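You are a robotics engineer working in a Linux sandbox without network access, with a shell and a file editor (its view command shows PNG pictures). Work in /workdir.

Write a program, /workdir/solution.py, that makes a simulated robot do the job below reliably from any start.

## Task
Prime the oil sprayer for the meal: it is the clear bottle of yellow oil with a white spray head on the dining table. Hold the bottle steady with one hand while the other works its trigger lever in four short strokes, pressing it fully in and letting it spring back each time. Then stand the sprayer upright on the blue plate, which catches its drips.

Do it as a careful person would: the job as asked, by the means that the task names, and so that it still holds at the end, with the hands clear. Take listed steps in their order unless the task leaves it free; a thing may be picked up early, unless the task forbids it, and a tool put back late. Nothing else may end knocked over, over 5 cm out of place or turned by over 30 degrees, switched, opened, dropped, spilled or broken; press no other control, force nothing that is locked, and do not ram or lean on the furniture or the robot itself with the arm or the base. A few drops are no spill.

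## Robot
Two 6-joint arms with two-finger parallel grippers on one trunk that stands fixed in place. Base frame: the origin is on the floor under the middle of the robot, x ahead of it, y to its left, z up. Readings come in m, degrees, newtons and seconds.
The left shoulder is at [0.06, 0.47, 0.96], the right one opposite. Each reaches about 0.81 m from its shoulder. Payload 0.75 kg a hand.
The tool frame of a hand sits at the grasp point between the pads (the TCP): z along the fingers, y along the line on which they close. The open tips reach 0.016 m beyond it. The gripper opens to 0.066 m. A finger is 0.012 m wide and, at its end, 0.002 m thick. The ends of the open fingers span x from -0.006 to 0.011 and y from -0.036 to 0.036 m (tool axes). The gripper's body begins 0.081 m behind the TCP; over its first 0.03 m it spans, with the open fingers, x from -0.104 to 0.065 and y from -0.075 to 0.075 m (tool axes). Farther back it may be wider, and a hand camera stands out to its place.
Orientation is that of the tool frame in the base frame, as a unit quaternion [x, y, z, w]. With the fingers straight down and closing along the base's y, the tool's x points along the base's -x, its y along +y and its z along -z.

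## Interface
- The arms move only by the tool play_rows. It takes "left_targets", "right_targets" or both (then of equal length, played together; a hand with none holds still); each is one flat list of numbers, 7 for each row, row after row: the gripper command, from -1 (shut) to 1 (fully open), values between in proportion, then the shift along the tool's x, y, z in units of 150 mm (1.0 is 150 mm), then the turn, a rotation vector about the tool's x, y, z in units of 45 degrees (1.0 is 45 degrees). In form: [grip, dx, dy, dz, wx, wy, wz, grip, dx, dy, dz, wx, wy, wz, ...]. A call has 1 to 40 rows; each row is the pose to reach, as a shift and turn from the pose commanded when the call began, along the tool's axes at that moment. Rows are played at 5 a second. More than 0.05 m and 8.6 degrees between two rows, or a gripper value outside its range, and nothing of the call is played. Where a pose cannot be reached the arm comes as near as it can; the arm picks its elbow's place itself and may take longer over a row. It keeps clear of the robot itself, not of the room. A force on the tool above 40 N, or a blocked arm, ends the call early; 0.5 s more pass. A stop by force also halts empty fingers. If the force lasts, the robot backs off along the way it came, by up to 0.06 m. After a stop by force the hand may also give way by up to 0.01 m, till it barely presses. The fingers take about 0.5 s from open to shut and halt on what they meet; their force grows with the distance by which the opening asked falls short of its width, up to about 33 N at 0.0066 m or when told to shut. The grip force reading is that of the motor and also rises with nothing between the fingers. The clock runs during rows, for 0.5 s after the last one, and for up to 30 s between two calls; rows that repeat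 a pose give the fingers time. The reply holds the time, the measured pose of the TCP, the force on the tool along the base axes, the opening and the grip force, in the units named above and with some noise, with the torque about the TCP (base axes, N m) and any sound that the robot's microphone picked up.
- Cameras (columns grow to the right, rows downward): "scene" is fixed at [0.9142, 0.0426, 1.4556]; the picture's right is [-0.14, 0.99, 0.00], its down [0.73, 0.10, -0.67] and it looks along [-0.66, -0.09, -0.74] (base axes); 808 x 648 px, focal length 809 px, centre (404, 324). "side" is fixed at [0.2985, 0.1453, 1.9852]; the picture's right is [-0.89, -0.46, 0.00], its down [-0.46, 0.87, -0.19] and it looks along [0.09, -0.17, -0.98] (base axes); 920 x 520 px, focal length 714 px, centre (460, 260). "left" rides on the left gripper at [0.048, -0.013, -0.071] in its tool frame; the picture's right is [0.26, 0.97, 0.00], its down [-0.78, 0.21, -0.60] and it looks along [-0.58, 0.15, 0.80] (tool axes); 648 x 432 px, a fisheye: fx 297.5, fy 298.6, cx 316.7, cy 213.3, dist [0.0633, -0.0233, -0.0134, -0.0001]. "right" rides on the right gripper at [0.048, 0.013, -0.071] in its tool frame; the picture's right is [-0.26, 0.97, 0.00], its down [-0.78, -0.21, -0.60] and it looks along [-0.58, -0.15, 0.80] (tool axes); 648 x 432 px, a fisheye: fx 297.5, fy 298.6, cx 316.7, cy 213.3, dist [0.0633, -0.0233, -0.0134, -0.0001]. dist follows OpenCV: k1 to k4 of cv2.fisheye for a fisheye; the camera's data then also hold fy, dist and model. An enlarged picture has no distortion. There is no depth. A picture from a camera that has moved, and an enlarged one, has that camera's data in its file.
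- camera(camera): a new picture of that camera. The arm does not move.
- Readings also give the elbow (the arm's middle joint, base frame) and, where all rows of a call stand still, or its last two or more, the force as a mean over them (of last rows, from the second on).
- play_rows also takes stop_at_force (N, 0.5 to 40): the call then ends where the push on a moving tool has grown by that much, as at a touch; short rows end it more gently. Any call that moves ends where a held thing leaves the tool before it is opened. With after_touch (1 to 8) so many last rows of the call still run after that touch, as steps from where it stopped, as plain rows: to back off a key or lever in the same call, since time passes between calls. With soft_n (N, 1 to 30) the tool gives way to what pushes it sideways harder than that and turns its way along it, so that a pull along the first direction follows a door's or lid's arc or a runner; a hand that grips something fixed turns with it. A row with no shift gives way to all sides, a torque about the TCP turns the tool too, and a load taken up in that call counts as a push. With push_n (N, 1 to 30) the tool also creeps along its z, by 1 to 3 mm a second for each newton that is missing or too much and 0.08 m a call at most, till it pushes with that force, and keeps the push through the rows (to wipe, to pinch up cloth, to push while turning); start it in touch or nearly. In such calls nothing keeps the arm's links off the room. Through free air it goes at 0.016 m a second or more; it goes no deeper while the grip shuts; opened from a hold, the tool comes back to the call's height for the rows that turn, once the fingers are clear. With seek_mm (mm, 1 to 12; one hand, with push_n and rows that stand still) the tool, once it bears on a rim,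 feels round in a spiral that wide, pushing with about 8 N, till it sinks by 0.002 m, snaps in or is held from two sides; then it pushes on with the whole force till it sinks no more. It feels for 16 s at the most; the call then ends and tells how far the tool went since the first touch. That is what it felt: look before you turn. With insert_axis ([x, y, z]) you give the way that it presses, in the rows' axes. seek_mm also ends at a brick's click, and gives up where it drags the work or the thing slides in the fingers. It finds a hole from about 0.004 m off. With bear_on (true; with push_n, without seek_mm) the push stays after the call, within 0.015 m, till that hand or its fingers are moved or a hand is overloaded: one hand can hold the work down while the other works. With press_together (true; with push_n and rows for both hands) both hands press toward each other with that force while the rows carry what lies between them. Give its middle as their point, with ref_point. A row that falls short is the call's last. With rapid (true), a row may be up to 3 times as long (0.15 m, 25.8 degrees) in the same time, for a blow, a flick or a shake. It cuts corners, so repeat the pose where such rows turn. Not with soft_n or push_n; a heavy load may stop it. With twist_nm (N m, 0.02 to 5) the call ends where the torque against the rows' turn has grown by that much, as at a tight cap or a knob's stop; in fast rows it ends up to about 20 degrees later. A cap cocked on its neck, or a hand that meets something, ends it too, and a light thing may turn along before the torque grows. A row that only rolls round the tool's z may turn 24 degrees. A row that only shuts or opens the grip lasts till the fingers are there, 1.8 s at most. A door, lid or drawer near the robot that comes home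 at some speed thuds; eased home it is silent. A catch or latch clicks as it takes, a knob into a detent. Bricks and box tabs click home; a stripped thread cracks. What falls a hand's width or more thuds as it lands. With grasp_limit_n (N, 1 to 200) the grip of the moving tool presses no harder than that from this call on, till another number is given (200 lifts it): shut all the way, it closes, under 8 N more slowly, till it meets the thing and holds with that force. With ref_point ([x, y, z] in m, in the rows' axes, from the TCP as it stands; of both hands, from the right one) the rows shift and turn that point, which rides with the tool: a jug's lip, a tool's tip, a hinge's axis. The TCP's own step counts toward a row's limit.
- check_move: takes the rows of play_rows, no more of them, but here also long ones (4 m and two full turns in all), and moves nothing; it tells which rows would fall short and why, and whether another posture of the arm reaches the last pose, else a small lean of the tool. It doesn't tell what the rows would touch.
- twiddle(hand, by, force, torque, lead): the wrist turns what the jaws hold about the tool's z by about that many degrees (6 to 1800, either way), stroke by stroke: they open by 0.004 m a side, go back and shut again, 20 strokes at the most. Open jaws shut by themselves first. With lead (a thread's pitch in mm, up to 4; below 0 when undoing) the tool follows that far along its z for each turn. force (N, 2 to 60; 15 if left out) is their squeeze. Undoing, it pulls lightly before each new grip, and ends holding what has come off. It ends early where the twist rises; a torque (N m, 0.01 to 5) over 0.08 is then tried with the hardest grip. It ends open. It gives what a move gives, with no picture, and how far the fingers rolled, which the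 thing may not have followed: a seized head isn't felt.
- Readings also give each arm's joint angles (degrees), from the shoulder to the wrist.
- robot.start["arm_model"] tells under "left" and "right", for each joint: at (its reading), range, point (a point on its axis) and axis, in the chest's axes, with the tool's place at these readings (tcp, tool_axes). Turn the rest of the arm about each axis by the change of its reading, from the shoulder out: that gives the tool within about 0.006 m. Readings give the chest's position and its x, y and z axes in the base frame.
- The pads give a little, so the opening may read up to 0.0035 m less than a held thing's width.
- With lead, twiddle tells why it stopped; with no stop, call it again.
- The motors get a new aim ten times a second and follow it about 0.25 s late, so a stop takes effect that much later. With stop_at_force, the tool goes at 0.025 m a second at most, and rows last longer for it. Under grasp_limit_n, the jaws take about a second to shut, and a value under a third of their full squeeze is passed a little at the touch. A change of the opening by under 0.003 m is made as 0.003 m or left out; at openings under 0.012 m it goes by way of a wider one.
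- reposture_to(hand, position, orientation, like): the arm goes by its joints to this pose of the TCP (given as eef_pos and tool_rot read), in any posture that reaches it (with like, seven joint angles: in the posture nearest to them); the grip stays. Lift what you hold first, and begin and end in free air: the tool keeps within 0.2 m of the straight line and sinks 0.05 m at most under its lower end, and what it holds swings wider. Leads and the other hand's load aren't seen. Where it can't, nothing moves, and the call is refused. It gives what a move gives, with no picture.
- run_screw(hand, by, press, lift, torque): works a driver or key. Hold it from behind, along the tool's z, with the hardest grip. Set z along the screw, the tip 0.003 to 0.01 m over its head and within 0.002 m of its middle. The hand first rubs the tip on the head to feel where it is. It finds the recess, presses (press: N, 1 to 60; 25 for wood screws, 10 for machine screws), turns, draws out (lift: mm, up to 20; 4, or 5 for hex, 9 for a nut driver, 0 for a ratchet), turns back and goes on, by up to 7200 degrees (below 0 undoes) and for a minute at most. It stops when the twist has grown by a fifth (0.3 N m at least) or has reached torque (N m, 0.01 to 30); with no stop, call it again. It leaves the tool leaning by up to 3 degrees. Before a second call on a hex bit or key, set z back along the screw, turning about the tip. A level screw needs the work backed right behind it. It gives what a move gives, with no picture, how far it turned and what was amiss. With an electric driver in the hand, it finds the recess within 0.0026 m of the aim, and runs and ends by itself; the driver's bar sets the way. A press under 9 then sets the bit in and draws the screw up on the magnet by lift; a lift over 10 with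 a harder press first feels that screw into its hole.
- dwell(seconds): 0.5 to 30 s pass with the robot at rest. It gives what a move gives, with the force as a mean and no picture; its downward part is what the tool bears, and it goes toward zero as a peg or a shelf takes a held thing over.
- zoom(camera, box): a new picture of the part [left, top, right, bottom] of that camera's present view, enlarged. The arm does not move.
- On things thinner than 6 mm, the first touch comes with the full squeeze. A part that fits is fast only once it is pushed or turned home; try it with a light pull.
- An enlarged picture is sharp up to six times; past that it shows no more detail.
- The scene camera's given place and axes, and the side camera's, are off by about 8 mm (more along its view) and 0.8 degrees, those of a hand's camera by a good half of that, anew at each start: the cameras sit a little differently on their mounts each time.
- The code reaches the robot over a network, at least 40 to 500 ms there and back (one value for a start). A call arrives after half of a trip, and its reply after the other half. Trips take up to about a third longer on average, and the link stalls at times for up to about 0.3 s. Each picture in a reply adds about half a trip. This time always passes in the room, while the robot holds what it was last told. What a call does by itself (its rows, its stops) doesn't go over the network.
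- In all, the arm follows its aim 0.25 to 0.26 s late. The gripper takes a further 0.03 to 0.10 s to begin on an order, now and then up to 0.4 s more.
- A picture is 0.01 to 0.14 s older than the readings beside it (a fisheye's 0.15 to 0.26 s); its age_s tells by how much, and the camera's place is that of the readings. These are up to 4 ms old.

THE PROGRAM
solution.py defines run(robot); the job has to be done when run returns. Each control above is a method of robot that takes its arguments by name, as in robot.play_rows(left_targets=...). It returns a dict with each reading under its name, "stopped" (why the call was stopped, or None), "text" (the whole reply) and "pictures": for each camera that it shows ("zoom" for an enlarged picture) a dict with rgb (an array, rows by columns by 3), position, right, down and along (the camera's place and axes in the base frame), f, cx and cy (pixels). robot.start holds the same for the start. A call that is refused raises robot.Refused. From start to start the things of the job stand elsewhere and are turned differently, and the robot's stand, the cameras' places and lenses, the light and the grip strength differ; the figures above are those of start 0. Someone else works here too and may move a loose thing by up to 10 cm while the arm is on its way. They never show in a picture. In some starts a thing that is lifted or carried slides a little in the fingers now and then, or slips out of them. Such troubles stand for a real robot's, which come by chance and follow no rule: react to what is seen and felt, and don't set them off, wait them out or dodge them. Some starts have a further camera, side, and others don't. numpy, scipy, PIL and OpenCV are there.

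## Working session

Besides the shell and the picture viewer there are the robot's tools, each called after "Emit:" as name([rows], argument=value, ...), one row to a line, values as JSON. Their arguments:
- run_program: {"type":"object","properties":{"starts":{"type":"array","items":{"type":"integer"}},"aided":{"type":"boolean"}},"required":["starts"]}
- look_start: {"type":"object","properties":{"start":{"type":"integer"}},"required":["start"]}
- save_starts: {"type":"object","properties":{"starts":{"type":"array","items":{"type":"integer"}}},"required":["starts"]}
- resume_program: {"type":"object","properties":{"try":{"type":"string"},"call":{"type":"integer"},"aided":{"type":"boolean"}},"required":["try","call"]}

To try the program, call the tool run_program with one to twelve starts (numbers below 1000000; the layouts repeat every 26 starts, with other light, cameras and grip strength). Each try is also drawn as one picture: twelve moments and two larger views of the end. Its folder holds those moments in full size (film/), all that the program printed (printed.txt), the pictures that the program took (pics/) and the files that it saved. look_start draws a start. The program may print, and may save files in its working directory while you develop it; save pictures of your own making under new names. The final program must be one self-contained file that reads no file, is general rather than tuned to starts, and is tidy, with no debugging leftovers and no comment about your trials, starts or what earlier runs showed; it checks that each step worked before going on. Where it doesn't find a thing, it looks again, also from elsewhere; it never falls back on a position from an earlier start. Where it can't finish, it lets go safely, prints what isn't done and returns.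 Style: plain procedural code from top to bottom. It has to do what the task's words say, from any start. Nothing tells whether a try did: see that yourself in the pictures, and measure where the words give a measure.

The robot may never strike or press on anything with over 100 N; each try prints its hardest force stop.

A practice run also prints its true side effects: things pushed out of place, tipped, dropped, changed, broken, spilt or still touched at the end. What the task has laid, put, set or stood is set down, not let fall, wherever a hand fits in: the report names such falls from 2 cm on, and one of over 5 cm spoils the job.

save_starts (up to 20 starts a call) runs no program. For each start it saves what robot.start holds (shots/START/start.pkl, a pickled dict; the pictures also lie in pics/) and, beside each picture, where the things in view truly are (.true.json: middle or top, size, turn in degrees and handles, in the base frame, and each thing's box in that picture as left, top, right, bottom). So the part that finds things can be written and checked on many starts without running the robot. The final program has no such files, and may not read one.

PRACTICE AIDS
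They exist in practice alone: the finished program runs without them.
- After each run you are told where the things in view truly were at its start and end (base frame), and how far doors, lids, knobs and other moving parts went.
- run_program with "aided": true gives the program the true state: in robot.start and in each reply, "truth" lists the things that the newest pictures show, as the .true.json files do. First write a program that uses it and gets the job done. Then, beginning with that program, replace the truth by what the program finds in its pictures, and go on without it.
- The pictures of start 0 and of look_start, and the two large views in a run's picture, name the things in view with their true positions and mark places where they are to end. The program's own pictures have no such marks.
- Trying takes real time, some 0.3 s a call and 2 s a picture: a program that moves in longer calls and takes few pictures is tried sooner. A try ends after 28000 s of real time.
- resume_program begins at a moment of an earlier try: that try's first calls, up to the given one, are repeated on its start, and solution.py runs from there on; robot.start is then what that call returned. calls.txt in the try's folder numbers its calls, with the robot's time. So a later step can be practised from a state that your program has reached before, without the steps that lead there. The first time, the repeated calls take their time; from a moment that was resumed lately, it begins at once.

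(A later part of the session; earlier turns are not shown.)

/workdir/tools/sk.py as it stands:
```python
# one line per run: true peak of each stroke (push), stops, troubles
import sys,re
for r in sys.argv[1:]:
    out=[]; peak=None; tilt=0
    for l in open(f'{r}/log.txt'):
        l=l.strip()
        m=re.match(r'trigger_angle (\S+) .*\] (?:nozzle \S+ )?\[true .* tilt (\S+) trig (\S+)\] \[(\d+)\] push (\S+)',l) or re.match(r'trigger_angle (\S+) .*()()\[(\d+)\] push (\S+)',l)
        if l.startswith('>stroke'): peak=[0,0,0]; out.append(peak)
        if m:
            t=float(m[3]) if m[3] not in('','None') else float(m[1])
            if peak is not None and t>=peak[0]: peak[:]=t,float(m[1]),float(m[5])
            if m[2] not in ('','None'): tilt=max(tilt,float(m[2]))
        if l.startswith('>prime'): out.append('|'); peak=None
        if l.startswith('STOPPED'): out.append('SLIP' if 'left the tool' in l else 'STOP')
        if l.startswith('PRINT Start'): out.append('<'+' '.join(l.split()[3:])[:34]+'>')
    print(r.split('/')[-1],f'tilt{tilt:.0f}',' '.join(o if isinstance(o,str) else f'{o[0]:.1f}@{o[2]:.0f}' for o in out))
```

```bash
cd /workdir && cp -r src bak/src_run042 && python tools/sk.py runs/042_* 2>&1 | tail -60; python tools/t_wd.py runs/042_* 2>&1 | tail -30
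```

```text
042_start100 tilt6 | 20.0@20 20.0@18 20.0@18 20.0@18
042_start101 tilt5 | 20.0@23 20.0@23 20.0@23 20.0@23
042_start102 tilt8 | 20.0@23 20.0@21 20.0@21 20.0@21
042_start104 tilt8 | 19.8@12 20.0@12 20.0@12 20.0@12
042_start37 tilt7 | 20.0@21 20.0@21 20.0@21 20.0@21
042_start43 tilt7 SLIP <a move of the right hand was stopp> | <the free hand does not find the tr> <the bottle has slid in the fingers> | 20.0@20 20.0@18 20.0@18 20.0@18
042_start55 tilt7 | 19.6@19 20.0@19 20.0@19 20.0@19
042_start56 tilt4 | 20.0@21 20.0@21 2.1@21 STOP 20.0@21 20.0@21
042_start58 tilt3 | 20.0@14 20.0@14 20.0@16 20.0@14
042_start64 tilt12 | 20.0@18 20.0@18 20.0@18 20.0@18
042_start69 tilt6 | 20.0@10 19.5@8 20.0@10 20.0@10
042_start70 tilt13 <the trigger does not point to the > | 20.0@16 20.0@18 20.0@16 20.0@16
042_start102 125 open 4 centrings 3 withdraw 0 mm turn 0 tilt 2>0>0 err [ 0.6 -0.5 -6.7]
042_start69 129 open 11 centrings 3 withdraw 9 mm turn -13 tilt 5>0>0 err [-2.  -1.  -7.8]
24 [[0.0, 1.0, 1.0, 3.0, 9.0], [4.0, 5.0, 6.0, 7.0, 11.0], [2.0, 2.0, 3.0, 3.0, 5.0], [0.0, 1.0, 2.0, 3.0, 3.0]]
```

```bash
cd /workdir && wc -l src/* && cat src/00_head.py src/10_vision.py
```

```text
   77 src/00_head.py
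  517 src/10_vision.py
  197 src/20_motion.py
  141 src/30_plan.py
  509 src/40_job.py
 1441 total
from contextlib import suppress
from types import SimpleNamespace

import cv2
import numpy as np
from scipy.ndimage import gaussian_filter1d, map_coordinates, maximum_filter1d
from scipy.spatial.transform import Rotation

UP = np.array([0.0, 0.0, 1.0])
TABLE = 0.75
PLATE_RADIUS = 0.105
PLATE_RIM = 0.02
PLATE_FLOOR = 0.005
OBSTACLE_RADIUS = 0.04
OIL_RADIUS, OIL_HEIGHTS = 0.0277, (0.005, 0.095)
NECK_RADIUS, NECK_HEIGHTS = 0.0224, (0.136, 0.171)
HEAD_RADIUS, HEAD_HEIGHTS = 0.0233, (0.176, 0.24)
MIDDLE = np.array([0.0, 0.0, 0.09])
PIVOT = np.array([0.0311, 0.0, 0.22])
TRIGGER_RADIUS = 0.0046
TRIGGER_LENGTH = 0.055
TRIGGER_SLANT = 19.7
TRIGGER_STOP = 19.9
TRIGGER_IN = 18.4
TRIGGER_OUT = 10.0
WEAK_MERIT, FAIR_MERIT, GOOD_MERIT, SURE_MERIT = 1.45, 1.7, 1.9, 2.1
NOZZLE_ANGLES = np.arange(-180, 180, 4)
FINGER = np.array([[-0.0223, 0.0056, -0.04], [-0.0018, 0.0, 0.0178], [0.0079, 0.0, 0.0178],
                   [0.0079, 0.0027, 0.0178], [0.0162, 0.0191, -0.022]])

SIDE = {"left": 1, "right": -1}
OTHER = {"left": "right", "right": "left"}
SHOULDER = {hand: np.array([0.06, 0.47 * side, 0.96]) for hand, side in SIDE.items()}
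MIRROR = {"left": np.array([-1, 1, 1, -1, 1, -1]), "right": np.ones(6)}
UPPER_ARM = np.array([0.06, 0.0, 0.3])
FOREARM = 0.3
HAND = 0.2
SAG = np.array([0.0, -1.3, -0.55, 0.0, 0.0, 0.0])
SLACK = np.array([0.15, 1.05, 0.5, 0.0, 0.0, 0.0])
SLACK_GAIN = 10
GIVE = np.array([0.38, 0.32, 0.3, 0.45, 0.45, 3.0])
WEIGHT = 3.5
ROW_UNITS = np.repeat([0.15, np.radians(45)], 3)

PLATFORM_FRONT = 0.18
GRASP_HEIGHT = 0.112
GRASP_PITCH = 15
LOOK_PITCH = 30
LOOK_DISTANCE = 0.14
PRESS_POINT = np.array([0.05, 0.0, 0.176])
PRESS_OVERLAP = 0.009
UNBRACED = np.array([0.0, 1.3, 0.63, 0.0, 0.0, 0.0])
LIGHTEST_PUSH = 8
HARDEST_PUSH = 30
PRESS_ROLL = 6
PRESS_PITCH = 8
FINGER_WEDGE = -7.4
EASY_STRETCH, LONGEST_STRETCH = 0.55, 0.58
HOVER = 0.038
LEG = 0.05
DIRECTIONS = np.arange(-150, 151, 5)
REGRASP_COST = 2.5
EASY_LIFT, HARDEST_LIFT, EASY_LOWERING = 2.06, 2.13, 2.26
CLEARANCE = 0.17
LOOKOUTS = [(40, -18, 87, -3, 93, 10), (29, -3, 70, 3, 108, -30), (13, 13, 49, 10, 113, -63)]
HELD_OPENING = 0.058
GREATEST_SKEW = 16
READY_GAP = 0.036
STROKES = 4
ATTEMPTS = 30
FRUITLESS_GRASPS = 8


class Trouble(Exception):
    """A step did not go as planned."""


# ---------------------------------------------------------------- geometry

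def unit(v):
    return v / (np.linalg.norm(v, axis=-1, keepdims=True) + 1e-15)


def turn(axis, degrees):
    return Rotation.from_euler(axis, degrees, degrees=True).as_matrix()


def spin(vector):
    return Rotation.from_rotvec(vector).as_matrix()


def wrap(degrees):
    return (degrees + 180) % 360 - 180


def heading(degrees):
    return np.array([np.cos(np.radians(degrees)), np.sin(np.radians(degrees)), 0.0])


def azimuth(v):
    return np.degrees(np.arctan2(v[1], v[0]))


def on_table(point):
    return np.append(point[:2], TABLE)


def grid(*axes):
    return np.stack(np.meshgrid(*axes, indexing="ij"), -1).reshape(-1, len(axes))


def span(half, step):
    count = round(half / step)
    return np.arange(-count, count + 1) * step


def cylinder(radius, low, high, rounding):
    """Points on an upright cylinder with rounded rims."""
    rings = []
    for a in np.radians([0, 22, 45, 68, 90]):
        r, rise = radius - rounding * (1 - np.cos(a)), rounding * (1 - np.sin(a))
        rings += [(r, low + rise), (r, high - rise)]
    return np.array([r * heading(a) + z * UP for r, z in rings for a in range(0, 360, 10)])


def sprayer_part(name, pressed=0.0):
    """Points on a convex part, in the sprayer's frame: z up from its foot, x along the nozzle."""
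    if name == "trigger":
        return PIVOT + ROD @ turn("y", pressed - TRIGGER_SLANT).T
    return PARTS[name]


PARTS = {"oil": cylinder(OIL_RADIUS, *OIL_HEIGHTS, 0.002),
         "neck": cylinder(NECK_RADIUS, *NECK_HEIGHTS, 0.0),
         "head": cylinder(HEAD_RADIUS, *HEAD_HEIGHTS, 0.005),
         "nozzle": grid([0.020, 0.0366], [-0.0105, 0.0105], [0.225, 0.239])}
CUES = {"oil": "yellow", "neck": "lab", "head": "lab", "nozzle": "lab", "trigger": "lab"}
TABLE_SPOTS = grid(np.arange(0.2, 0.9, 0.006), np.arange(-0.6, 0.55, 0.006), [TABLE])
ROD = cylinder(TRIGGER_RADIUS, -TRIGGER_LENGTH, 0.0, 0.0)[:72]


# ---------------------------------------------------------------- pictures

def colour_gains(rgb):
    """Gains that take out a camera's colour cast, judged by the greys among wood and floor."""
    pixels = rgb[::4, ::4].reshape(-1, 3).astype(float)
    pixels = pixels[(pixels.min(1) > 20) & (pixels.max(1) < 245)]
    warmth = pixels[:, 0] / pixels[:, 2]
    low, high = np.percentile(warmth, [12, 24])
    greys = pixels[(warmth >= low) & (warmth <= high)]
    return np.clip(np.median(greys[:, 1:2] / greys, axis=0) * [0.97, 1, 1.05], 0.7, 1.4)


def make_view(picture, gains):
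    """A picture's camera model together with the colour maps that the fits work on."""
    rgb = cv2.GaussianBlur((picture["rgb"] * gains / 255).astype(np.float32), (0, 0), 0.9)
    red, green, blue = cv2.split(rgb)
    yellow = (np.minimum(red, green) - blue - 0.7 * np.abs(0.9 * red - green)) / (red + 0.04)
    rgb = np.minimum(rgb, 1)
    lab = cv2.cvtColor(rgb, cv2.COLOR_RGB2Lab)
    chroma, hue = cv2.cartToPolar(*cv2.split(lab)[1:], angleInDegrees=True)
    return {"eye": np.array(picture["position"], float),
            "axes": np.array([picture["right"], picture["down"], picture["along"]], float),
            "focal": np.array([picture["f"], picture.get("fy", picture["f"])]),
            "centre": np.array([picture["cx"], picture["cy"]]),
            "dist": picture["dist"] if picture.get("model") == "fisheye" else None,
            "size": np.array(rgb.shape[1::-1]),
            "rgb": rgb,
            "lab": lab,
            "wood": 1.0 * (chroma > 10) * (hue > 40) * (hue < 74),
            "yellow": np.clip((yellow - 0.03) / 0.35, 0, 1),
            "deep yellow": np.clip((yellow - 0.28) / 0.15, 0, 1),
            "blue": np.clip(((blue - green) / (blue + 0.04) - 0.14) / 0.1, 0, 1),
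            "teal": np.clip(((green - red) / (green + 0.08) - 0.14) / 0.06, 0, 1) * (blue < 1.35 * green),
            "screens": []}


def project(view, points):
    local = (points - view["eye"]) @ view["axes"].T
    if view["dist"] is None:
        flat = local[..., :2] / np.maximum(local[..., 2:], 1e-3)
    else:
        radius = np.linalg.norm(local[..., :2], axis=-1, keepdims=True) + 1e-12
        angle = np.minimum(np.arctan2(radius, local[..., 2:]), 1.3)
        bent = angle * np.polyval([*view["dist"][::-1], 1], angle ** 2)
        flat = local[..., :2] / radius * bent
    return view["centre"] + view["focal"] * flat


def read(image, pixels):
    """Bilinear samples of an image at an array of pixels."""
    at = [pixels[..., 1], pixels[..., 0]]
    if image.ndim == 2:
        return map_coordinates(image, at, order=1, mode="nearest")
    return np.stack([read(image[..., c], pixels) for c in range(3)], -1)


def in_sight(view, points, border=3):
    """Which points lie inside the picture and not behind the hand's own fingers."""
    pixels = project(view, points)
    seen = ((pixels > border) & (pixels < view["size"] - 1 - border)).all(-1)
    if view["dist"] is not None:
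        seen &= np.linalg.norm(pixels - view["centre"], axis=-1) < 305
    rays = unit(points - view["eye"])
    for normals in view["screens"]:
        seen &= (rays @ normals.T > 0.012).any(-1)
    return seen


def edge_profiles(view, points, outward, reach, cue):
    """Edge strength (0 to 1) at each whole pixel along the outward normals of outline points."""
    pixels = project(view, points)
    normals = unit(project(view, points + 1e-4 * outward) - pixels)
    line = pixels[:, None] + np.arange(-reach - 1, reach + 2)[:, None] * normals[:, None]
    sideways = normals[:, None, ::-1] * [1.5, -1.5]
    values = sum(read(view[cue], line + k * sideways) for k in (-1, 0, 1)) / 3
    drop = values[:, :-2] - values[:, 2:]
    if cue == "yellow":
        strength = np.maximum(drop, 0) / 0.15 * np.clip(2 - 2 * values[:, 2:], 0, 1)
    else:
        strength = np.linalg.norm(drop, axis=-1) / 4.0
    return pixels, normals, strength ** 2 / (1 + strength ** 2), strength


def match_scores(view, points, outward, cue, moved, blur):
    """Summed edge strength for several displaced copies (first axis of moved) of an outline."""
    pixels = project(view, points)
    normals = unit(project(view, points + 1e-4 * outward) - pixels)
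    offsets = np.round(((project(view, moved) - pixels) * normals).sum(-1)).astype(int)
    reach = min(np.abs(offsets).max(), 200) + 3
    edges = gaussian_filter1d(edge_profiles(view, points, outward, reach, cue)[2], blur, axis=1)
    found = edges[np.arange(len(points)), np.clip(offsets + reach, 0, 2 * reach)]
    return (found * in_sight(view, moved)).sum(-1)


def snap(view, outlines, place, values, mean, spread, widths):
    """Adjust values so that the placed outlines lie on the picture's edges.

    outlines(values) lists (name, cue, points, outward) and place(name, points, values) carries
    them into the view's frame; mean and spread hold the values where the picture says little.
    """
    values, spread = np.array(values, float), np.array(spread, float)
    for width in widths:
        targets = []
        for name, cue, points, outward in outlines(values):
            here = place(name, points, values)
            reach = int(2 * width) + 2
            pixels, normals, edges, raw = edge_profiles(
                view, here, place(name, points + outward, values) - here, reach, cue)
            near = np.exp(-0.5 * (np.arange(-reach, reach + 1) / width) ** 2)
            peaks = np.zeros_like(edges)
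            peaks[:, 1:-1] = (raw[:, 1:-1] >= raw[:, 2:]) & (raw[:, 1:-1] > raw[:, :-2])
            best = np.clip((peaks * edges * near).argmax(1), 1, 2 * reach - 1)
            rows = np.arange(len(best))
            before, top, after = raw[rows, best - 1], raw[rows, best], raw[rows, best + 1]
            fine = np.clip((after - before) / np.maximum(2 * (2 * top - before - after), 1e-6), -.5, .5)
            targets.append((name, points, pixels + (best - reach + fine)[:, None] * normals, normals,
                            (peaks * edges)[rows, best] * in_sight(view, here)))
        if not targets:
            return values, {}

        def misses(v):
            return [((project(view, place(name, points, v)) - goal) * normals).sum(-1)
                    for name, points, goal, normals, _ in targets]

        strength = np.concatenate([target[4] for target in targets])
        miss = np.concatenate(misses(values))
        slope = np.stack([(np.concatenate(misses(values + 1e-3 * step)) - miss) * 1e3
                          for step in np.diag(spread)], 1)
        change = np.zeros(len(values))
        for softness in (width, width / 2, width / 3):
            weight = strength / (1 + ((miss + slope @ change) / softness) ** 2) / 4
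            change = np.linalg.solve(slope.T @ (slope * weight[:, None]) + np.eye(len(values)),
                                     (mean - values) / spread - slope.T @ (weight * miss))
        values = values + change * spread
    return values, {target[0]: float(np.mean(target[4] * (np.abs(miss) < 1.5)))
                    for target, miss in zip(targets, misses(values))}


# ---------------------------------------------------------------- the hand cameras

def finger_edges(opening, eye):
    """For each finger, the three edges that outline it to the hand camera, with outward normals."""
    fingers = []
    for side in (-1, 1):
        corners = (FINGER + [0, opening / 2, 0]) * [1, side, 1]
        edges = []
        for a, b in ((corners[0], corners[1]), (corners[1], corners[2]), (corners[3], corners[4])):
            normal = unit(np.cross(a - eye, b - eye))
            edges.append((a, b, normal * np.sign(normal @ (eye - corners.mean(0)))))
        fingers.append(edges)
    return fingers


def calibrate_mount(view, tcp, tool, opening):
    """Where a hand camera truly sits in its tool frame, from the outline of the open fingers."""
    eye, axes = (view["eye"] - tcp) @ tool, view["axes"] @ tool
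    view = dict(view, eye=eye, axes=axes)
    edges = sum(finger_edges(opening, eye), [])
    along = [np.linspace(0.1, 0.9, 4 + int(300 * np.linalg.norm(b - a))) for a, b, _ in edges]
    points = np.array([a + t * (b - a) for (a, b, _), ts in zip(edges, along) for t in ts])
    outward = np.array([normal for (_, _, normal), ts in zip(edges, along) for _ in ts])
    shifts = grid(*[span(0.012, 0.0012)] * 3)
    scores = match_scores(view, points, outward, "lab", points + shifts[:, None], 1.5)
    values, quality = snap(view, lambda v: [("fingers", "lab", points, outward)],
                           lambda _, p, v: eye + (p - eye) @ spin(v[3:]).T + v[:3],
                           [*shifts[scores.argmax()], 0, 0, 0], np.zeros(6),
                           [0.004] * 3 + [0.006] * 3, [4, 3, 2, 2])
    twist = spin(values[3:])
    return {"eye": eye - values[:3] @ twist, "axes": axes @ twist, "quality": quality["fingers"]}


def mounted(view, mount, tcp, tool, opening):
    """A hand camera's view, placed by its calibrated mount in the frame of that arm's readings."""
    screens = [np.array([tool @ normal for _, _, normal in edges])
               for edges in finger_edges(opening, mount["eye"])]
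    return dict(view, eye=tcp + tool @ mount["eye"], axes=mount["axes"] @ tool.T, screens=screens)


# ---------------------------------------------------------------- finding the sprayer

def outline(cloud, eye, count):
    """Evenly spaced points on the outline of a convex cloud seen from eye, with outward normals."""
    rays = cloud - eye
    forward = unit(rays.mean(0))
    across = np.linalg.svd(forward[None])[2][1:]
    flat = rays @ across.T / (rays @ forward)[:, None]
    hull = cv2.convexHull(flat.astype(np.float32) * 1000, returnPoints=False).ravel()
    hull = np.append(hull, hull[0])
    arc = np.append(0, np.cumsum(np.linalg.norm(np.diff(flat[hull], axis=0), axis=1)))
    at = (np.arange(count) + 0.5) / count * arc[-1]
    points = np.stack([np.interp(at, arc, cloud[hull, k]) for k in range(3)], 1)
    normals = unit(np.cross(np.diff(cloud[hull], axis=0)[np.searchsorted(arc, at) - 1], points - eye))
    return points, normals * np.sign(normals @ -forward)[:, None]


def part_outline(name, eye, pressed=0.0):
    """The outline of a part that the head leaves visible, all in the sprayer's frame."""
    count = {"oil": 90, "neck": 70, "head": 70, "nozzle": 20, "trigger": 44}[name]
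    points, outward = outline(sprayer_part(name, pressed), eye, count)
    if name in ("neck", "head"):
        return points, outward
    path = points[:, None] + unit(eye - points)[:, None] * np.arange(0, 0.2, 0.004)[:, None]
    covered = (np.hypot(path[..., 0], path[..., 1]) < HEAD_RADIUS + 0.001) \
        & (path[..., 2] > 0.135) & (path[..., 2] < 0.239)
    free = ~covered.any(1)
    return points[free], outward[free]


def placed_outline(view, pose, name):
    points, outward = part_outline(name, (view["eye"] - pose["foot"]) @ pose["axes"], pose["pressed"])
    return pose["foot"] + points @ pose["axes"].T, outward @ pose["axes"].T


def upright(foot, nozzle=0.0):
    return {"foot": np.array(foot, float), "axes": turn("z", nozzle), "pressed": 0.0}


def refine_sprayer(view, pose, names, spread, widths):
    """Snap the named parts to the picture. spread: position (m), lean, nozzle, trigger (degrees)."""
    def posed(v):
        axes = pose["axes"] @ spin([v[3], v[4], 0]) @ turn("z", v[5])
        return dict(pose, foot=pose["foot"] + (pose["axes"] - axes) @ MIDDLE + v[:3], axes=axes,
                    pressed=pose["pressed"] + v[6])

    def outlines(v):
        now = posed(v)
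        found = []
        for name in names:
            points, outward = part_outline(name, (view["eye"] - now["foot"]) @ now["axes"], now["pressed"])
            seen = in_sight(view, now["foot"] + points @ now["axes"].T)
            points, outward = points[seen], outward[seen]
            if name == "trigger":
                back = turn("y", now["pressed"])
                points, outward = PIVOT + (points - PIVOT) @ back, outward @ back
            if len(points) > 3:
                found.append((name, CUES[name], points, outward))
        return found

    def place(name, points, v):
        now = posed(v)
        if name == "trigger":
            points = PIVOT + (points - PIVOT) @ turn("y", now["pressed"]).T
        return now["foot"] + points @ now["axes"].T

    position, lean, nozzle, trigger = spread
    values, quality = snap(view, outlines, place, np.zeros(7), np.zeros(7),
                           [position] * 3 + [np.radians(lean)] * 2 + [nozzle, trigger], widths)
    return dict(posed(values), quality=quality)


def silhouettes(view, feet, axes, radius, low, high):
    """For many poses of a cylinder at once: pixels on its outline, their outward normals and which are in sight."""
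    height = ((view["eye"] - feet) * axes).sum(1, keepdims=True)
    radial = view["eye"] - feet - height * axes
    graze = np.arccos(np.minimum(radius / np.linalg.norm(radial, axis=1, keepdims=True), 1))
    part, level = np.linspace(0, 1, 7)[:-1], np.zeros(6)
    angles = np.hstack([graze + level, graze + part * (2 * np.pi * (height > high) - 2 * graze),
                        level - graze, part * (2 * graze - 2 * np.pi * (height < low)) - graze])[..., None]
    heights = low + (high - low) * np.hstack([part, level + 1, 1 - part, level])[:, None]
    toward = unit(radial)[:, None]
    corners = feet[:, None] + heights * axes[:, None] \
        + radius * (np.cos(angles) * toward + np.sin(angles) * np.cross(axes[:, None], toward))
    pixels = project(view, corners)
    sides = np.roll(pixels, -1, 1) - pixels
    return pixels + sides / 2, unit(sides[..., ::-1] * [-1, 1]), in_sight(view, (corners + np.roll(corners, -1, 1)) / 2)


def oriented_edges(view):
    """Maps of edge strength, one for each of eight directions across the edge. Clutter scores near zero."""
    if "edges" not in view:
        dx, dy = (cv2.Sobel(view["lab"], cv2.CV_32F, *order) / 16 for order in ((1, 0), (0, 1)))
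        power = np.array([((dx * np.cos(a) + dy * np.sin(a)) ** 2).sum(-1) for a in np.arange(8) * np.pi / 8], np.float32)
        power = power / (1 + power) * (power / (power.max(0) + 1e-6)) ** 4
        view["edges"] = power - 0.7 * power.mean(0)
    return view["edges"]


def pose_scores(view, feet, axes, blur, lower):
    """How well many poses of the head and a lower part, the oil or the neck, agree with a blurred picture.

    Outlines should lie along edges, and the oil's should have yellow inside it only.
    """
    def at(pixels):
        return tuple(np.clip(np.round(pixels).astype(int), 0, view["size"] - 1).T[::-1].swapaxes(1, 2))

    def mean(values, seen):
        return (values * seen).sum(1) / (seen.sum(1) + 4)

    def edge_score(pixels, normals, seen):
        direction = np.round(np.arctan2(normals[..., 1], normals[..., 0]) * 8 / np.pi).astype(int) % 8
        return mean(edges[(direction, *at(pixels))], seen)

    edges = np.tanh(np.array([cv2.GaussianBlur(edge, (0, 0), blur) for edge in oriented_edges(view)]) * blur)
    head = edge_score(*silhouettes(view, feet, axes, HEAD_RADIUS, *HEAD_HEIGHTS))
    if lower == "neck":
        return head + edge_score(*silhouettes(view, feet, axes, NECK_RADIUS, *NECK_HEIGHTS))
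    yellow = cv2.GaussianBlur(view["yellow"], (0, 0), blur / 2)
    pixels, normals, seen = silhouettes(view, feet, axes, OIL_RADIUS, *OIL_HEIGHTS)
    inside, outside = (yellow[at(pixels + side * (1 + blur) * normals)] for side in (-1, 1))
    return head + mean(1.3 * inside - outside, seen) + 0.6 * edge_score(pixels, normals, seen)


def merit(pose):
    return sum(pose["quality"].values())


def fit_sprayer(view, pose, reach, lean, lower="oil"):
    """The bottle's axis in one picture, from a pose that may be off by reach (one for each of its axes, or for all) and lean.

    A swarm of poses is thinned out and resampled ever more finely; its best members are snapped to the edges.
    """
    random = np.random.default_rng(0)
    middle = pose["foot"] + GRASP_HEIGHT * pose["axes"][:, 2]
    ranges = np.append(np.broadcast_to(reach, 3), np.radians([lean, lean]))
    pixel = np.linalg.norm(middle - view["eye"]) / view["focal"][0]
    swarm = random.uniform(-1, 1, (5000, 5))
    for spread in (0.16, 0.11, 0.07, 0.045, 0.03, 0.02):
        leans = spin((swarm * ranges)[:, 3:] @ pose["axes"].T[:2])
        axes = leans @ pose["axes"][:, 2]
        feet = middle + (swarm * ranges)[:, :3] @ pose["axes"].T - GRASP_HEIGHT * axes
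        blur = np.clip(0.8 * spread * np.max(reach) / pixel, 1.5, 12)
        order = np.argsort(0.02 * (swarm ** 2).sum(1) - pose_scores(view, feet, axes, blur, lower))
        swarm = np.repeat(swarm[order[:120]], 12, 0) + random.normal(0, spread, (1440, 5)) * [1, 1, 1, 1.5, 1.5]
    starts = [pose] + [dict(pose, foot=feet[k], axes=leans[k] @ pose["axes"]) for k in order[[0, 15]]]
    fits = [refine_sprayer(view, start, [lower, "head"], (0.01, min(lean / 2, 4), 1, 1), [4, 3, 2, 2]) for start in starts]
    for fit in fits:
        fit["quality"]["match"] = pose_scores(view, fit["foot"][None], fit["axes"].T[2:], 2.0, lower)[0]
    return max(fits, key=lambda fit: merit(fit) + 0.1 * (fit is fits[0]))


def nozzle_scores(view, pose):
    """How well the picture supports each of NOZZLE_ANGLES as the nozzle's azimuth."""
    face = pose["foot"] + np.linspace(0.18, 0.23, 8)[:, None] * pose["axes"][:, 2]
    white = np.median(read(view["lab"], project(view, face)), axis=0)
    blur = max(1.0, 0.001 * view["focal"][0] / np.linalg.norm(face[0] - view["eye"]))
    reach = int(3 * blur)
    near = np.exp(-0.5 * (np.arange(-reach, reach + 1) / (1.5 * blur)) ** 2)
    scores = np.zeros(len(NOZZLE_ANGLES))
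    for k, angle in enumerate(NOZZLE_ANGLES):
        for name in ("nozzle", "trigger"):
            points, outward = placed_outline(view, pointed(pose, angle), name)
            seen = in_sight(view, points)
            points, outward = points[seen], outward[seen]
            if len(points):
                edges = (edge_profiles(view, points, outward, reach, "lab")[2] * near).max(1)
                colour = read(view["lab"], project(view, points - 0.003 * outward)) - white
                alike = np.exp(-0.5 * ((colour / [25, 8, 10]) ** 2).sum(1))
                scores[k] += (edges * alike - 0.3).sum()
    return scores


def nozzle_guess(angle, weight):
    """Scores for NOZZLE_ANGLES that stand for what is known of the nozzle's azimuth beforehand."""
    return weight * np.exp(-0.5 * (wrap(NOZZLE_ANGLES - angle) / 12) ** 2)


def pointed(pose, angle):
    """The pose, turned about the bottle's axis to have its nozzle at an azimuth."""
    return dict(pose, axes=pose["axes"] @ turn("z", angle - azimuth(pose["axes"][:, 0])))


def support(view, pose, name):
    """How closely the picture's edges follow the outline of a part."""
    points, outward = placed_outline(view, pose, name)
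    edges = edge_profiles(view, points, outward, 2, "lab")[2]
    return (edges @ [0.1, 0.25, 0.3, 0.25, 0.1] - 0.3) @ in_sight(view, points)


def fit_trigger(view, pose):
    """A closely seen sprayer's pose, now also with how far its trigger is pressed."""
    pose = refine_sprayer(view, pose, ["oil", "neck"], (0.003, 2, 1, 0.01), [6, 4, 3, 2])
    trials = []
    for lean, twist in grid(span(3, 1.5), span(6, 2)):
        axes = pose["axes"] @ turn("YZ", [lean, twist])
        turned = dict(pose, axes=axes, foot=pose["foot"] + (pose["axes"] - axes) @ MIDDLE)
        body = (support(view, turned, "neck") + support(view, turned, "head")) / 4
        trials.append((body + support(view, turned, "nozzle") - 0.02 * twist ** 2, turned))
    trials = [(score, dict(turned, pressed=angle)) for score, turned in trials for angle in range(-3, 24)]
    pose = max(trials, key=lambda trial: trial[0] + support(view, trial[1], "trigger"))[1]
    return refine_sprayer(view, pose, list(CUES), (0.001, 0.5, 2, 2), [2, 2, 2])


def convincing(pose):
    """Whether a fit is good enough to stand for the sprayer without any earlier sighting."""
    return merit(pose) > SURE_MERIT and pose["quality"].get("oil", 0) > 0.35


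def share(view, image, spots, sideways, heights, nearer=0.0):
    """For each spot on the table, the mean of an image over a panel that stands there facing the camera."""
    across = unit(np.cross(UP, spots - view["eye"]))
    panel = grid(sideways, heights)
    points = (spots + nearer * np.cross(UP, across))[:, None] + panel[:, :1] * across[:, None] + panel[:, 1:] * UP
    seen = in_sight(view, points)
    return (read(image, project(view, points)) * seen).sum(1) / np.maximum(seen.sum(1), len(panel) / 2)


def search_sprayer(view, level, lean):
    """The best fit among the spots on a level that look like yellow oil under a white head, or None."""
    oil, lab = view["deep yellow"], view["lab"]
    tint = np.hypot(lab[..., 1], lab[..., 2]) / (lab[..., 0] + 1)
    white = np.clip((lab[..., 0] - 35) / 25, 0, 1) * np.clip((0.42 - tint) / 0.15, 0, 1)
    spots = TABLE_SPOTS + (level - TABLE) * UP
    spots = spots[share(view, oil, spots, [0], [0.02, 0.07]) > 0.3]
    body = share(view, oil, spots, [-0.02, 0, 0.02], [0.01, 0.04, 0.07, 0.09])
    beside = share(view, oil, spots, [-0.035, 0.035], [0.02, 0.05, 0.08]) \
        + 0.5 * share(view, oil, spots, [-0.015, 0.015], [0.135, 0.15])
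    head = share(view, white, spots, [-0.015, 0, 0.015], [0.18, 0.205, 0.23])
    scores = (body - 0.8 * beside) * (0.3 + 0.7 * head)
    fits = []
    while len(fits) < 4 and scores.max(initial=0) > 0.3:
        spot = spots[scores.argmax()]
        fits.append(fit_sprayer(view, upright(spot), 0.025, lean))
        scores[np.linalg.norm(spots - spot, axis=1) < 0.05] = 0
    fits = [fit for fit in fits if convincing(fit) and abs(fit["foot"][2] - level) < 0.06]
    return max(fits, key=merit, default=None)


# ---------------------------------------------------------------- finding the plate, the obstacles and bare table

def search_plate(view):
    """The middle of the blue plate, at the table's height, or None if too little of it shows to tell.

    It is the disc that covers most blue and least wood; what hides it or shines on it counts for nothing.
    """
    step = 0.003
    ahead, across = np.arange(0.15, 0.95, step), span(PLATE_RADIUS, step)
    spots = grid(ahead, span(0.6, step), [TABLE + PLATE_RIM])
    evidence = read(view["blue"] - view["wood"], project(view, spots)) * in_sight(view, spots)
    disc = np.hypot(across, across[:, None]) < PLATE_RADIUS
    scores = cv2.filter2D(evidence.reshape(len(ahead), -1), -1, disc / disc.sum(), borderType=cv2.BORDER_CONSTANT)
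    best = spots[scores.ravel() > scores.max() - 0.012]
    return on_table(best.mean(0)) if scores.max() > 0.25 and np.ptp(best, axis=0).max() < 0.03 else None


def search_obstacles(view, foot, plate):
    """Spots where a mug, a jug or the like, as wide as OBSTACLE_RADIUS, seems to stand."""
    spots = TABLE_SPOTS[(np.linalg.norm(TABLE_SPOTS - foot, axis=1) > 0.095)
                        & (np.linalg.norm(TABLE_SPOTS - plate, axis=1) > PLATE_RADIUS + 0.015)][::2]
    glaze = np.maximum(view["deep yellow"], view["teal"])
    return spots[share(view, glaze, spots, [-0.022, 0, 0.022], [0.02, 0.045, 0.07], 0.033) > 0.8]


def search_room(views, foot, plate):
    """Spots near the plate that have nothing but it, the sprayer and the table's reddish wood all round them.

    The table's legs are of that wood too, so no spot lies much nearer to the robot than those two things.
    """
    spots = plate + grid(span(0.25, 0.025), span(0.25, 0.025), [0])
    spots = spots[(np.linalg.norm(spots - plate, axis=1) < 0.26) & (spots[:, 0] > min(foot[0], plate[0]) - 0.03)]
    points = spots[:, None] + [r * heading(a) for r in (0.04, 0.08) for a in range(0, 360, 15)]
    bare = np.any([(read(view["wood"], project(view, points)) > 0.5) & in_sight(view, points) for view in views], axis=0)
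    bare |= (np.linalg.norm(points - foot, axis=2) < 0.05) | (np.linalg.norm(points - plate, axis=2) < PLATE_RADIUS + 0.02)
    return spots[bare.mean(1) > 0.96]
```

```bash
cd /workdir && cat src/20_motion.py src/30_plan.py
```

```text
# ---------------------------------------------------------------- the arms

def aim(direction, pitch):
    """Tool axes for fingers that point along an azimuth, pitch degrees below level, camera underneath."""
    return turn("z", direction) @ turn("y", 90 + pitch)


def forward(hand, joints):
    """Tool pose for the angles of base, shoulder, elbow and the three wrist joints."""
    base, shoulder, elbow, twist, bend, roll = joints
    upper = turn("z", base) @ turn("y", shoulder)
    fore = upper @ turn("y", elbow)
    tool = fore @ turn("ZYZ", [twist, bend, roll])
    return SHOULDER[hand] + upper @ UPPER_ARM + FOREARM * fore[:, 2] + HAND * tool[:, 2], tool


def inverse(hand, tcp, tool):
    """Joint angles for a tool pose, with the elbow up and the wrist bent upward, as work at the table needs."""
    wrist = tcp - HAND * tool[:, 2] - SHOULDER[hand]
    stretch, upper = np.linalg.norm(wrist), np.linalg.norm(UPPER_ARM)
    slope = np.degrees(np.arccos(wrist[2] / stretch))

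    def corner(near, far):
        return np.degrees(np.arccos(np.clip((near ** 2 + stretch ** 2 - far ** 2) / (2 * near * stretch), -1, 1)))

    shoulder = slope - corner(upper, FOREARM) - np.degrees(np.arcsin(UPPER_ARM[0] / upper))
    fore = slope + corner(FOREARM, upper)
    rest = (turn("z", azimuth(wrist)) @ turn("y", fore)).T @ tool
    return np.array([azimuth(wrist), shoulder, fore - shoulder, azimuth(-rest[:, 2]),
                     -np.degrees(np.arccos(np.clip(rest[2, 2], -1, 1))), azimuth(rest[2] * [1, -1, 0])])


def stretch_of(hand, pose):
    return np.linalg.norm(pose[0] - HAND * pose[1][:, 2] - SHOULDER[hand])


def raised(hand, pose):
    """Joint angles that have the wrist as at a pose, but high above everything on the table, with the elbow bent."""
    joints, place = inverse(hand, *pose), pose[0] + CLEARANCE * UP
    place -= max(stretch_of(hand, (place, pose[1])) - EASY_STRETCH, 0) * heading(joints[0])
    return np.append(inverse(hand, place, pose[1])[:3], joints[3:])


def burden(hand, pose):
    """A measure of the weight on the shoulder. Not far above HARDEST_LIFT, it can hold the bottle but not raise it."""
    tcp, wrist = (np.linalg.norm((pose[0] - back * pose[1][:, 2] - SHOULDER[hand])[:2]) for back in (0, HAND))
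    return (turn("y", inverse(hand, *pose)[1]) @ UPPER_ARM)[0] + wrist + 2 * tcp


def call(job, name, **arguments):
    reply = getattr(job.robot, name)(**arguments)
    if "left_eef_pos" in reply:
        job.readings = reply
    return reply


def pose_of(job, hand):
    return (np.array(job.readings[hand + "_eef_pos"]),
            Rotation.from_quat(job.readings[hand + "_tool_rot"]).as_matrix())


def joints_of(job, hand):
    return inverse(hand, *pose_of(job, hand))


def rotation_vector(matrix):
    return Rotation.from_matrix(matrix).as_rotvec()


def pose_error(job, hand, goal):
    """The shift and the turn (rotation vector) that would take a hand to a goal pose."""
    tcp, tool = pose_of(job, hand)
    return np.array([goal[0] - tcp, rotation_vector(goal[1] @ tool.T)])


def push_lead(hand, joints, force, offset=(0, 0, 0)):
    """How far each joint must be led, in degrees, for the tool to exert a force at an offset along its axes."""
    places = [tcp + tool @ offset for tcp, tool in
              (forward(hand, joints + np.degrees(step)) for step in 1e-4 * np.eye(7, 6))]
    return GIVE * ((places[:6] - places[6]) @ force) / 1e-4


def sag(job, hand, joints):
    """The lead with which an arm stays at these joint angles under its own weight and its load."""
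    return SAG + job.trim[hand] + push_lead(hand, joints, WEIGHT * UP * (hand == job.holder))


def travel(job, hand, joints, halvings=2):
    """Swing an arm through free air to the given joint angles, in shorter legs if one is refused."""
    lead = SAG + np.clip(SLACK_GAIN * (joints - joints_of(job, hand)), -SLACK, SLACK)
    tcp, tool = forward(hand, joints + lead)
    try:
        reply = call(job, "reposture_to", hand=hand, position=tcp.tolist(),
                     orientation=Rotation.from_matrix(tool).as_quat().tolist(),
                     like=np.insert(joints * MIRROR[hand], 2, 0).tolist())
    except job.robot.Refused as refusal:
        if not halvings:
            raise Trouble(f"the {hand} arm finds no way: {refusal}") from refusal
        halfway = (np.delete(job.readings[hand + "_joint angles"], 2) * MIRROR[hand] + joints) / 2
        for leg in (halfway, joints):
            travel(job, hand, leg, halvings - 1)
        return
    job.lead[hand], job.trim[hand] = lead, np.zeros(6)
    if reply["stopped"]:
        raise Trouble(f"the {hand} arm was stopped on its way: {reply['stopped']}")


def descend(job, hand, pose):
    """Take a hand from up high to a pose near the table, coming down from straight above."""
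    travel(job, hand, raised(hand, pose))
    job.low[hand] = True
    travel(job, hand, inverse(hand, *pose))


def play(job, aims, **options):
    """Take arms through lists of joint aims, the first of which is the one that they have now."""
    targets = {}
    for hand, (start, *rest) in aims.items():
        origin, axes = forward(hand, start)
        poses = (forward(hand, joints) for joints in rest)
        steps = [np.append((tcp - origin) @ axes, rotation_vector(axes.T @ tool)) for tcp, tool in poses]
        targets[hand + "_targets"] = np.insert(steps / ROW_UNITS, 0, job.grip[hand], 1).ravel().tolist()
    stopped = call(job, "play_rows", **targets, **options)["stopped"]
    for hand in aims:
        joints = joints_of(job, hand)
        balance = sag(job, hand, joints)
        job.lead[hand] = balance + np.clip(aims[hand][-1] - joints - balance, -SLACK, SLACK) * (not stopped)
    return stopped


def drive(job, hand, goal, speed, **options):
    """Play one straight move and return why it was stopped, if it was.

    Friction leaves every joint some slack: each is led by that much the way it has to go, and let go at the end.
    """
    (tcp, tool), (shift, twist) = pose_of(job, hand), pose_error(job, hand, goal)
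    rows = int(np.clip(np.ceil(5 * (np.linalg.norm(shift) + 0.3 * np.linalg.norm(twist)) / speed), 2, 36))
    joints = joints_of(job, hand)
    aims = [joints + job.lead[hand]]
    slack = job.lead[hand] - sag(job, hand, joints)
    for phase in np.linspace(0, 1, rows + 1)[1:]:
        part = phase - 0.1 * np.sin(2 * np.pi * phase)
        before, joints = joints, inverse(hand, tcp + part * shift, spin(part * twist) @ tool)
        slack = np.clip(slack + SLACK_GAIN * (joints - before), -SLACK, SLACK)
        aims.append(joints + sag(job, hand, joints) + slack)
    return play(job, {hand: aims + [aims[-1]] * 3 + [aims[-1] - slack]}, **options)


def settle(job, hand):
    """Aim an arm at where it is, so that it presses on nothing and its joints have no slack taken up."""
    try:
        travel(job, hand, joints_of(job, hand), 0)
    except Trouble:
        drive(job, hand, pose_of(job, hand), 0.02)


def overburdened(job, hand):
    return hand == job.holder and burden(hand, pose_of(job, hand)) > HARDEST_LIFT


def spare_shoulder(job, hand, goal):
    """The goal, turned about the upright if that saves an overburdened shoulder from having to rise."""
    base, shoulder = joints_of(job, hand)[:2]
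    outward = np.sign(wrap(azimuth(goal[1][:, 2]) - base))
    for angle in np.arange(0, 45, 0.5) * overburdened(job, hand):
        eased = goal[0], turn("z", outward * angle) @ goal[1]
        if inverse(hand, *eased)[1] > shoulder:
            return eased
    return goal


def move(job, hand, goal, speed, tolerance):
    """Move in a straight line and correct until the readings show the hand at its goal, or its load slipping.

    What shoulder and elbow fall short by is put down to gravity and kept as a trim for the moves that follow.
    """
    opening = job.readings[hand + "_opening"]
    for _ in range(5):
        goal = spare_shoulder(job, hand, goal)
        if np.linalg.norm(pose_error(job, hand, goal) * [[1], [0.1]], axis=1).max() < tolerance:
            return
        stopped = drive(job, hand, goal, speed)
        if stopped:
            raise Trouble(f"a move of the {hand} hand was stopped: {stopped}")
        if hand == job.holder and abs(job.readings[hand + "_opening"] - opening) > 0.004:
            return
        shortfall = (inverse(hand, *goal) - joints_of(job, hand)) * (SAG != 0)
        job.trim[hand] = np.clip(job.trim[hand] + 0.6 * shortfall, -1.5, 1.5)
    if np.linalg.norm(pose_error(job, hand, goal)[0]) > tolerance + 0.006:
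        raise Trouble(f"the {hand} hand does not get to its goal")


def set_grip(job, hand, grip):
    job.grip[hand] = grip
    call(job, "play_rows", **{hand + "_targets": [grip, 0, 0, 0, 0, 0, 0] * 4})


# ---------------------------------------------------------------- planning

def hold_pose(foot, direction, standoff=0.0):
    """The tool pose for a grasp round the glass from the side, or for a place short of it."""
    return foot + GRASP_HEIGHT * UP - standoff * heading(direction), aim(direction, GRASP_PITCH)


def backed_off(pose, rise):
    """The pose from which a hand takes its first look, before it goes in to a working pose."""
    direction = azimuth(pose[1][:, 2])
    return pose[0] + rise * UP - LOOK_DISTANCE * heading(direction), aim(direction, LOOK_PITCH)


def trigger_tip(sprayer):
    return sprayer["foot"] + sprayer["axes"] @ PRESS_POINT


def press_pose(sprayer, skew, standoff=0.0):
    """The tool pose that has the side of the fingers ready before the trigger, or a place short of it.

    skew is the angle from the holding hand's direction to the nozzle. Whatever it is, the two hands face
    each other, so that the push goes straight onto a holding finger and does not tip the bottle between the pads.
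    """
    side = np.sign(skew)
    axes = sprayer["axes"] @ turn("z", 90 * side - skew)
    return (trigger_tip(sprayer) + axes @ [READY_GAP, side * (PRESS_OVERLAP - standoff), 0],
            axes @ turn("y", PRESS_ROLL) @ aim(side * (90 + FINGER_WEDGE), PRESS_PITCH))


def viewing_pose(hand, sprayer, skew, standoff=0.115):
    """The press pose, moved back and aside so that the hand's camera has the sprayer between the open fingers."""
    place, attitude = press_pose(sprayer, skew, standoff)
    aside = 0.08 * np.sign(skew) - 0.016 * SIDE[hand]
    return place + aside * attitude[:, 1] - 0.02 * UP, attitude


def strain(hand, pose):
    """A cost that grows as an arm nears its limits or a straight wrist, and is infinite beyond them."""
    stretch = stretch_of(hand, pose)
    _, shoulder, _, twist, bend, _ = inverse(hand, *pose)
    excess = np.array([1 - (LONGEST_STRETCH - stretch) / 0.07, (0.3 - stretch) / 0.1, (shoulder - 50) / 13,
                       (abs(twist) - 115) / 35, (-bend - 70) / 30, (bend + 24) / 8])
    return np.inf if excess.max() > 1 else (np.maximum(excess, 0) ** 2).sum()


def hold_cost(scene, hand, foot, direction, standoff=0.0, easy=EASY_LIFT):
    """The cost of holding the bottle at a spot, with room for the hand to come and go by standoff."""
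    trail = foot - np.arange(0.04, 0.13 + standoff, 0.02)[:, None] * heading(direction)
    room = np.linalg.norm((scene.obstacles[:, None] - trail)[..., :2], axis=2).min(initial=1) - OBSTACLE_RADIUS
    if room < 0.03 or trail[-1, 0] < PLATFORM_FRONT + 0.02:
        return np.inf
    pose = hold_pose(foot, direction)
    return max(strain(hand, pose), strain(hand, backed_off(pose, 0.02)) if standoff else 0) \
        + 2 * (max(0.08 - room, 0) / 0.04) ** 2 + (max(burden(hand, pose) - easy, 0) / 0.05) ** 2


def grasp_costs(scene, hand, foot, easy=EASY_LIFT):
    return np.array([hold_cost(scene, hand, foot, direction, 0.1, easy) for direction in DIRECTIONS])


def way_clear(scene, hand, start, end):
    """Whether the held bottle can go straight from one (foot, direction) to another."""
    return all(np.isfinite(hold_cost(scene, hand, start[0] + part * (end[0] - start[0]),
                                     start[1] + part * (end[1] - start[1])))
               for part in np.linspace(0.15, 0.85, 6))


def leverage(foot, direction):
    """The longer of the lever arms that a push in a direction has about the arms' base joints."""
    return max(abs(np.cross(foot - shoulder, heading(direction))[2]) for shoulder in SHOULDER.values())


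def spare_spots(scene):
    """Where the bottle can stand beside the plate: on bare table, or on the way to where it was found."""
    way = (scene.home - scene.plate) * [1, 1, 0]
    spots = [*scene.room, *(scene.plate + away * unit(way) for away in np.arange(0.015, np.linalg.norm(way) + 0.02, 0.03))]
    return [spot for spot in spots if np.linalg.norm(spot - scene.plate) > PLATE_RADIUS + 0.055]


def choose_station(scene, hand, skew):
    """The cheapest (cost, foot, direction) at which one hand holds the bottle for the other to press.

    skew is the angle from the holding hand's direction to the nozzle.
    """
    stations = []
    for foot in (scene.plate, scene.plate + 0.02 * heading(azimuth(SHOULDER[hand] - scene.plate)), *spare_spots(scene)):
        for direction in -SIDE[hand] * np.arange(50, 131, 2.5):
            sprayer = upright(foot + HOVER * UP, direction + skew)
            poses = press_pose(sprayer, skew), backed_off(viewing_pose(OTHER[hand], sprayer, skew, 0), -0.01)
            cost = hold_cost(scene, hand, foot, direction, easy=HARDEST_LIFT) + 5 * np.linalg.norm(foot - scene.plate) \
                + (max(leverage(foot, direction + 90) - 0.44, 0) / 0.04) ** 2 \
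                + max(strain(OTHER[hand], pose) for pose in poses)
            stations.append((cost, foot, direction))
    return min(stations, key=lambda station: station[0])


def choose_placing(scene, hand, direction):
    """The cheapest (cost, foot, direction) with which a hand that points in a direction stands the bottle on the plate."""
    costs = grasp_costs(scene, hand, scene.plate, EASY_LOWERING) + np.abs(DIRECTIONS - direction) / 100
    return costs.min(), scene.plate, DIRECTIONS[costs.argmin()]


def plan_grasp(scene, primed, tried):
    """The next grasp: the one that finishes the job or, failing that, one that stands the bottle handier.

    To be primed, the bottle has to be held with its trigger to one side of the hand.
    What remains to be done is costed for each spot (first axis) and each way the nozzle may point (second axis).
    A grasp costs more each time that it has been tried at this spot.
    """
    nozzles, nozzle = np.arange(0, 360, 5), round(scene.nozzle / 5) % 72
    skews = (nozzles[:, None] - DIRECTIONS) // 5 % 72
    spots = [scene.foot, *spare_spots(scene)]
    costs = {hand: np.array([grasp_costs(scene, hand, spot) for spot in spots]) for hand in SIDE}
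    for hand, direction, foot in tried:
        costs[hand][0] += 0.7 * (np.abs(DIRECTIONS - direction) < 12) * (np.linalg.norm(foot - scene.foot) < 0.04)
    remaining = np.full((len(spots), len(nozzles)), np.inf)
    options = []
    for hand in SIDE:
        placing = choose_placing(scene, hand, -90 * SIDE[hand])
        for skew in (90, -90):
            cost, foot, direction = (0, *placing[1:]) if primed else choose_station(scene, hand, skew)
            askew = wrap(nozzles[skews] - skew) * (not primed)
            total = cost + placing[0] + costs[hand][:, None] + np.where(np.abs(askew) > 7, np.inf, (askew / 8) ** 2)
            remaining = np.minimum(remaining, total.min(2))
            options += [(value, hand, grasp, foot, direction, True) for grasp, value in zip(DIRECTIONS, total[0, nozzle])]
    for _ in range(3):
        onward = REGRASP_COST + maximum_filter1d(remaining, 3, mode="wrap")
        leaving = {hand: costs[hand][:, None] + onward[:, (nozzles[:, None] + DIRECTIONS) // 5 % 72] for hand in SIDE}
        for hand in SIDE:
            remaining = np.minimum(remaining, (costs[hand][:, None] + leaving[hand].min((0, 2))[skews]).min(2))
    for hand in SIDE:
        for spot, ending in zip(spots, leaving[hand]):
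            total = costs[hand][0][:, None] + ending[skews[nozzle]] + np.abs(DIRECTIONS - DIRECTIONS[:, None]) / 200 \
                + np.linalg.norm(spot - scene.foot)
            options += [(total[i, k], hand, DIRECTIONS[i], spot, DIRECTIONS[k], False) for i, k in np.argwhere(total < np.inf)]
    for cost, hand, grasp, foot, direction, final in sorted(options, key=lambda option: option[0]):
        if cost < np.inf and way_clear(scene, hand, (scene.foot, grasp), (foot, direction)):
            return SimpleNamespace(hand=hand, grasp=grasp, foot=foot, direction=direction, final=final, cost=cost)
    raise Trouble("no hand can take the sprayer where it stands")
```

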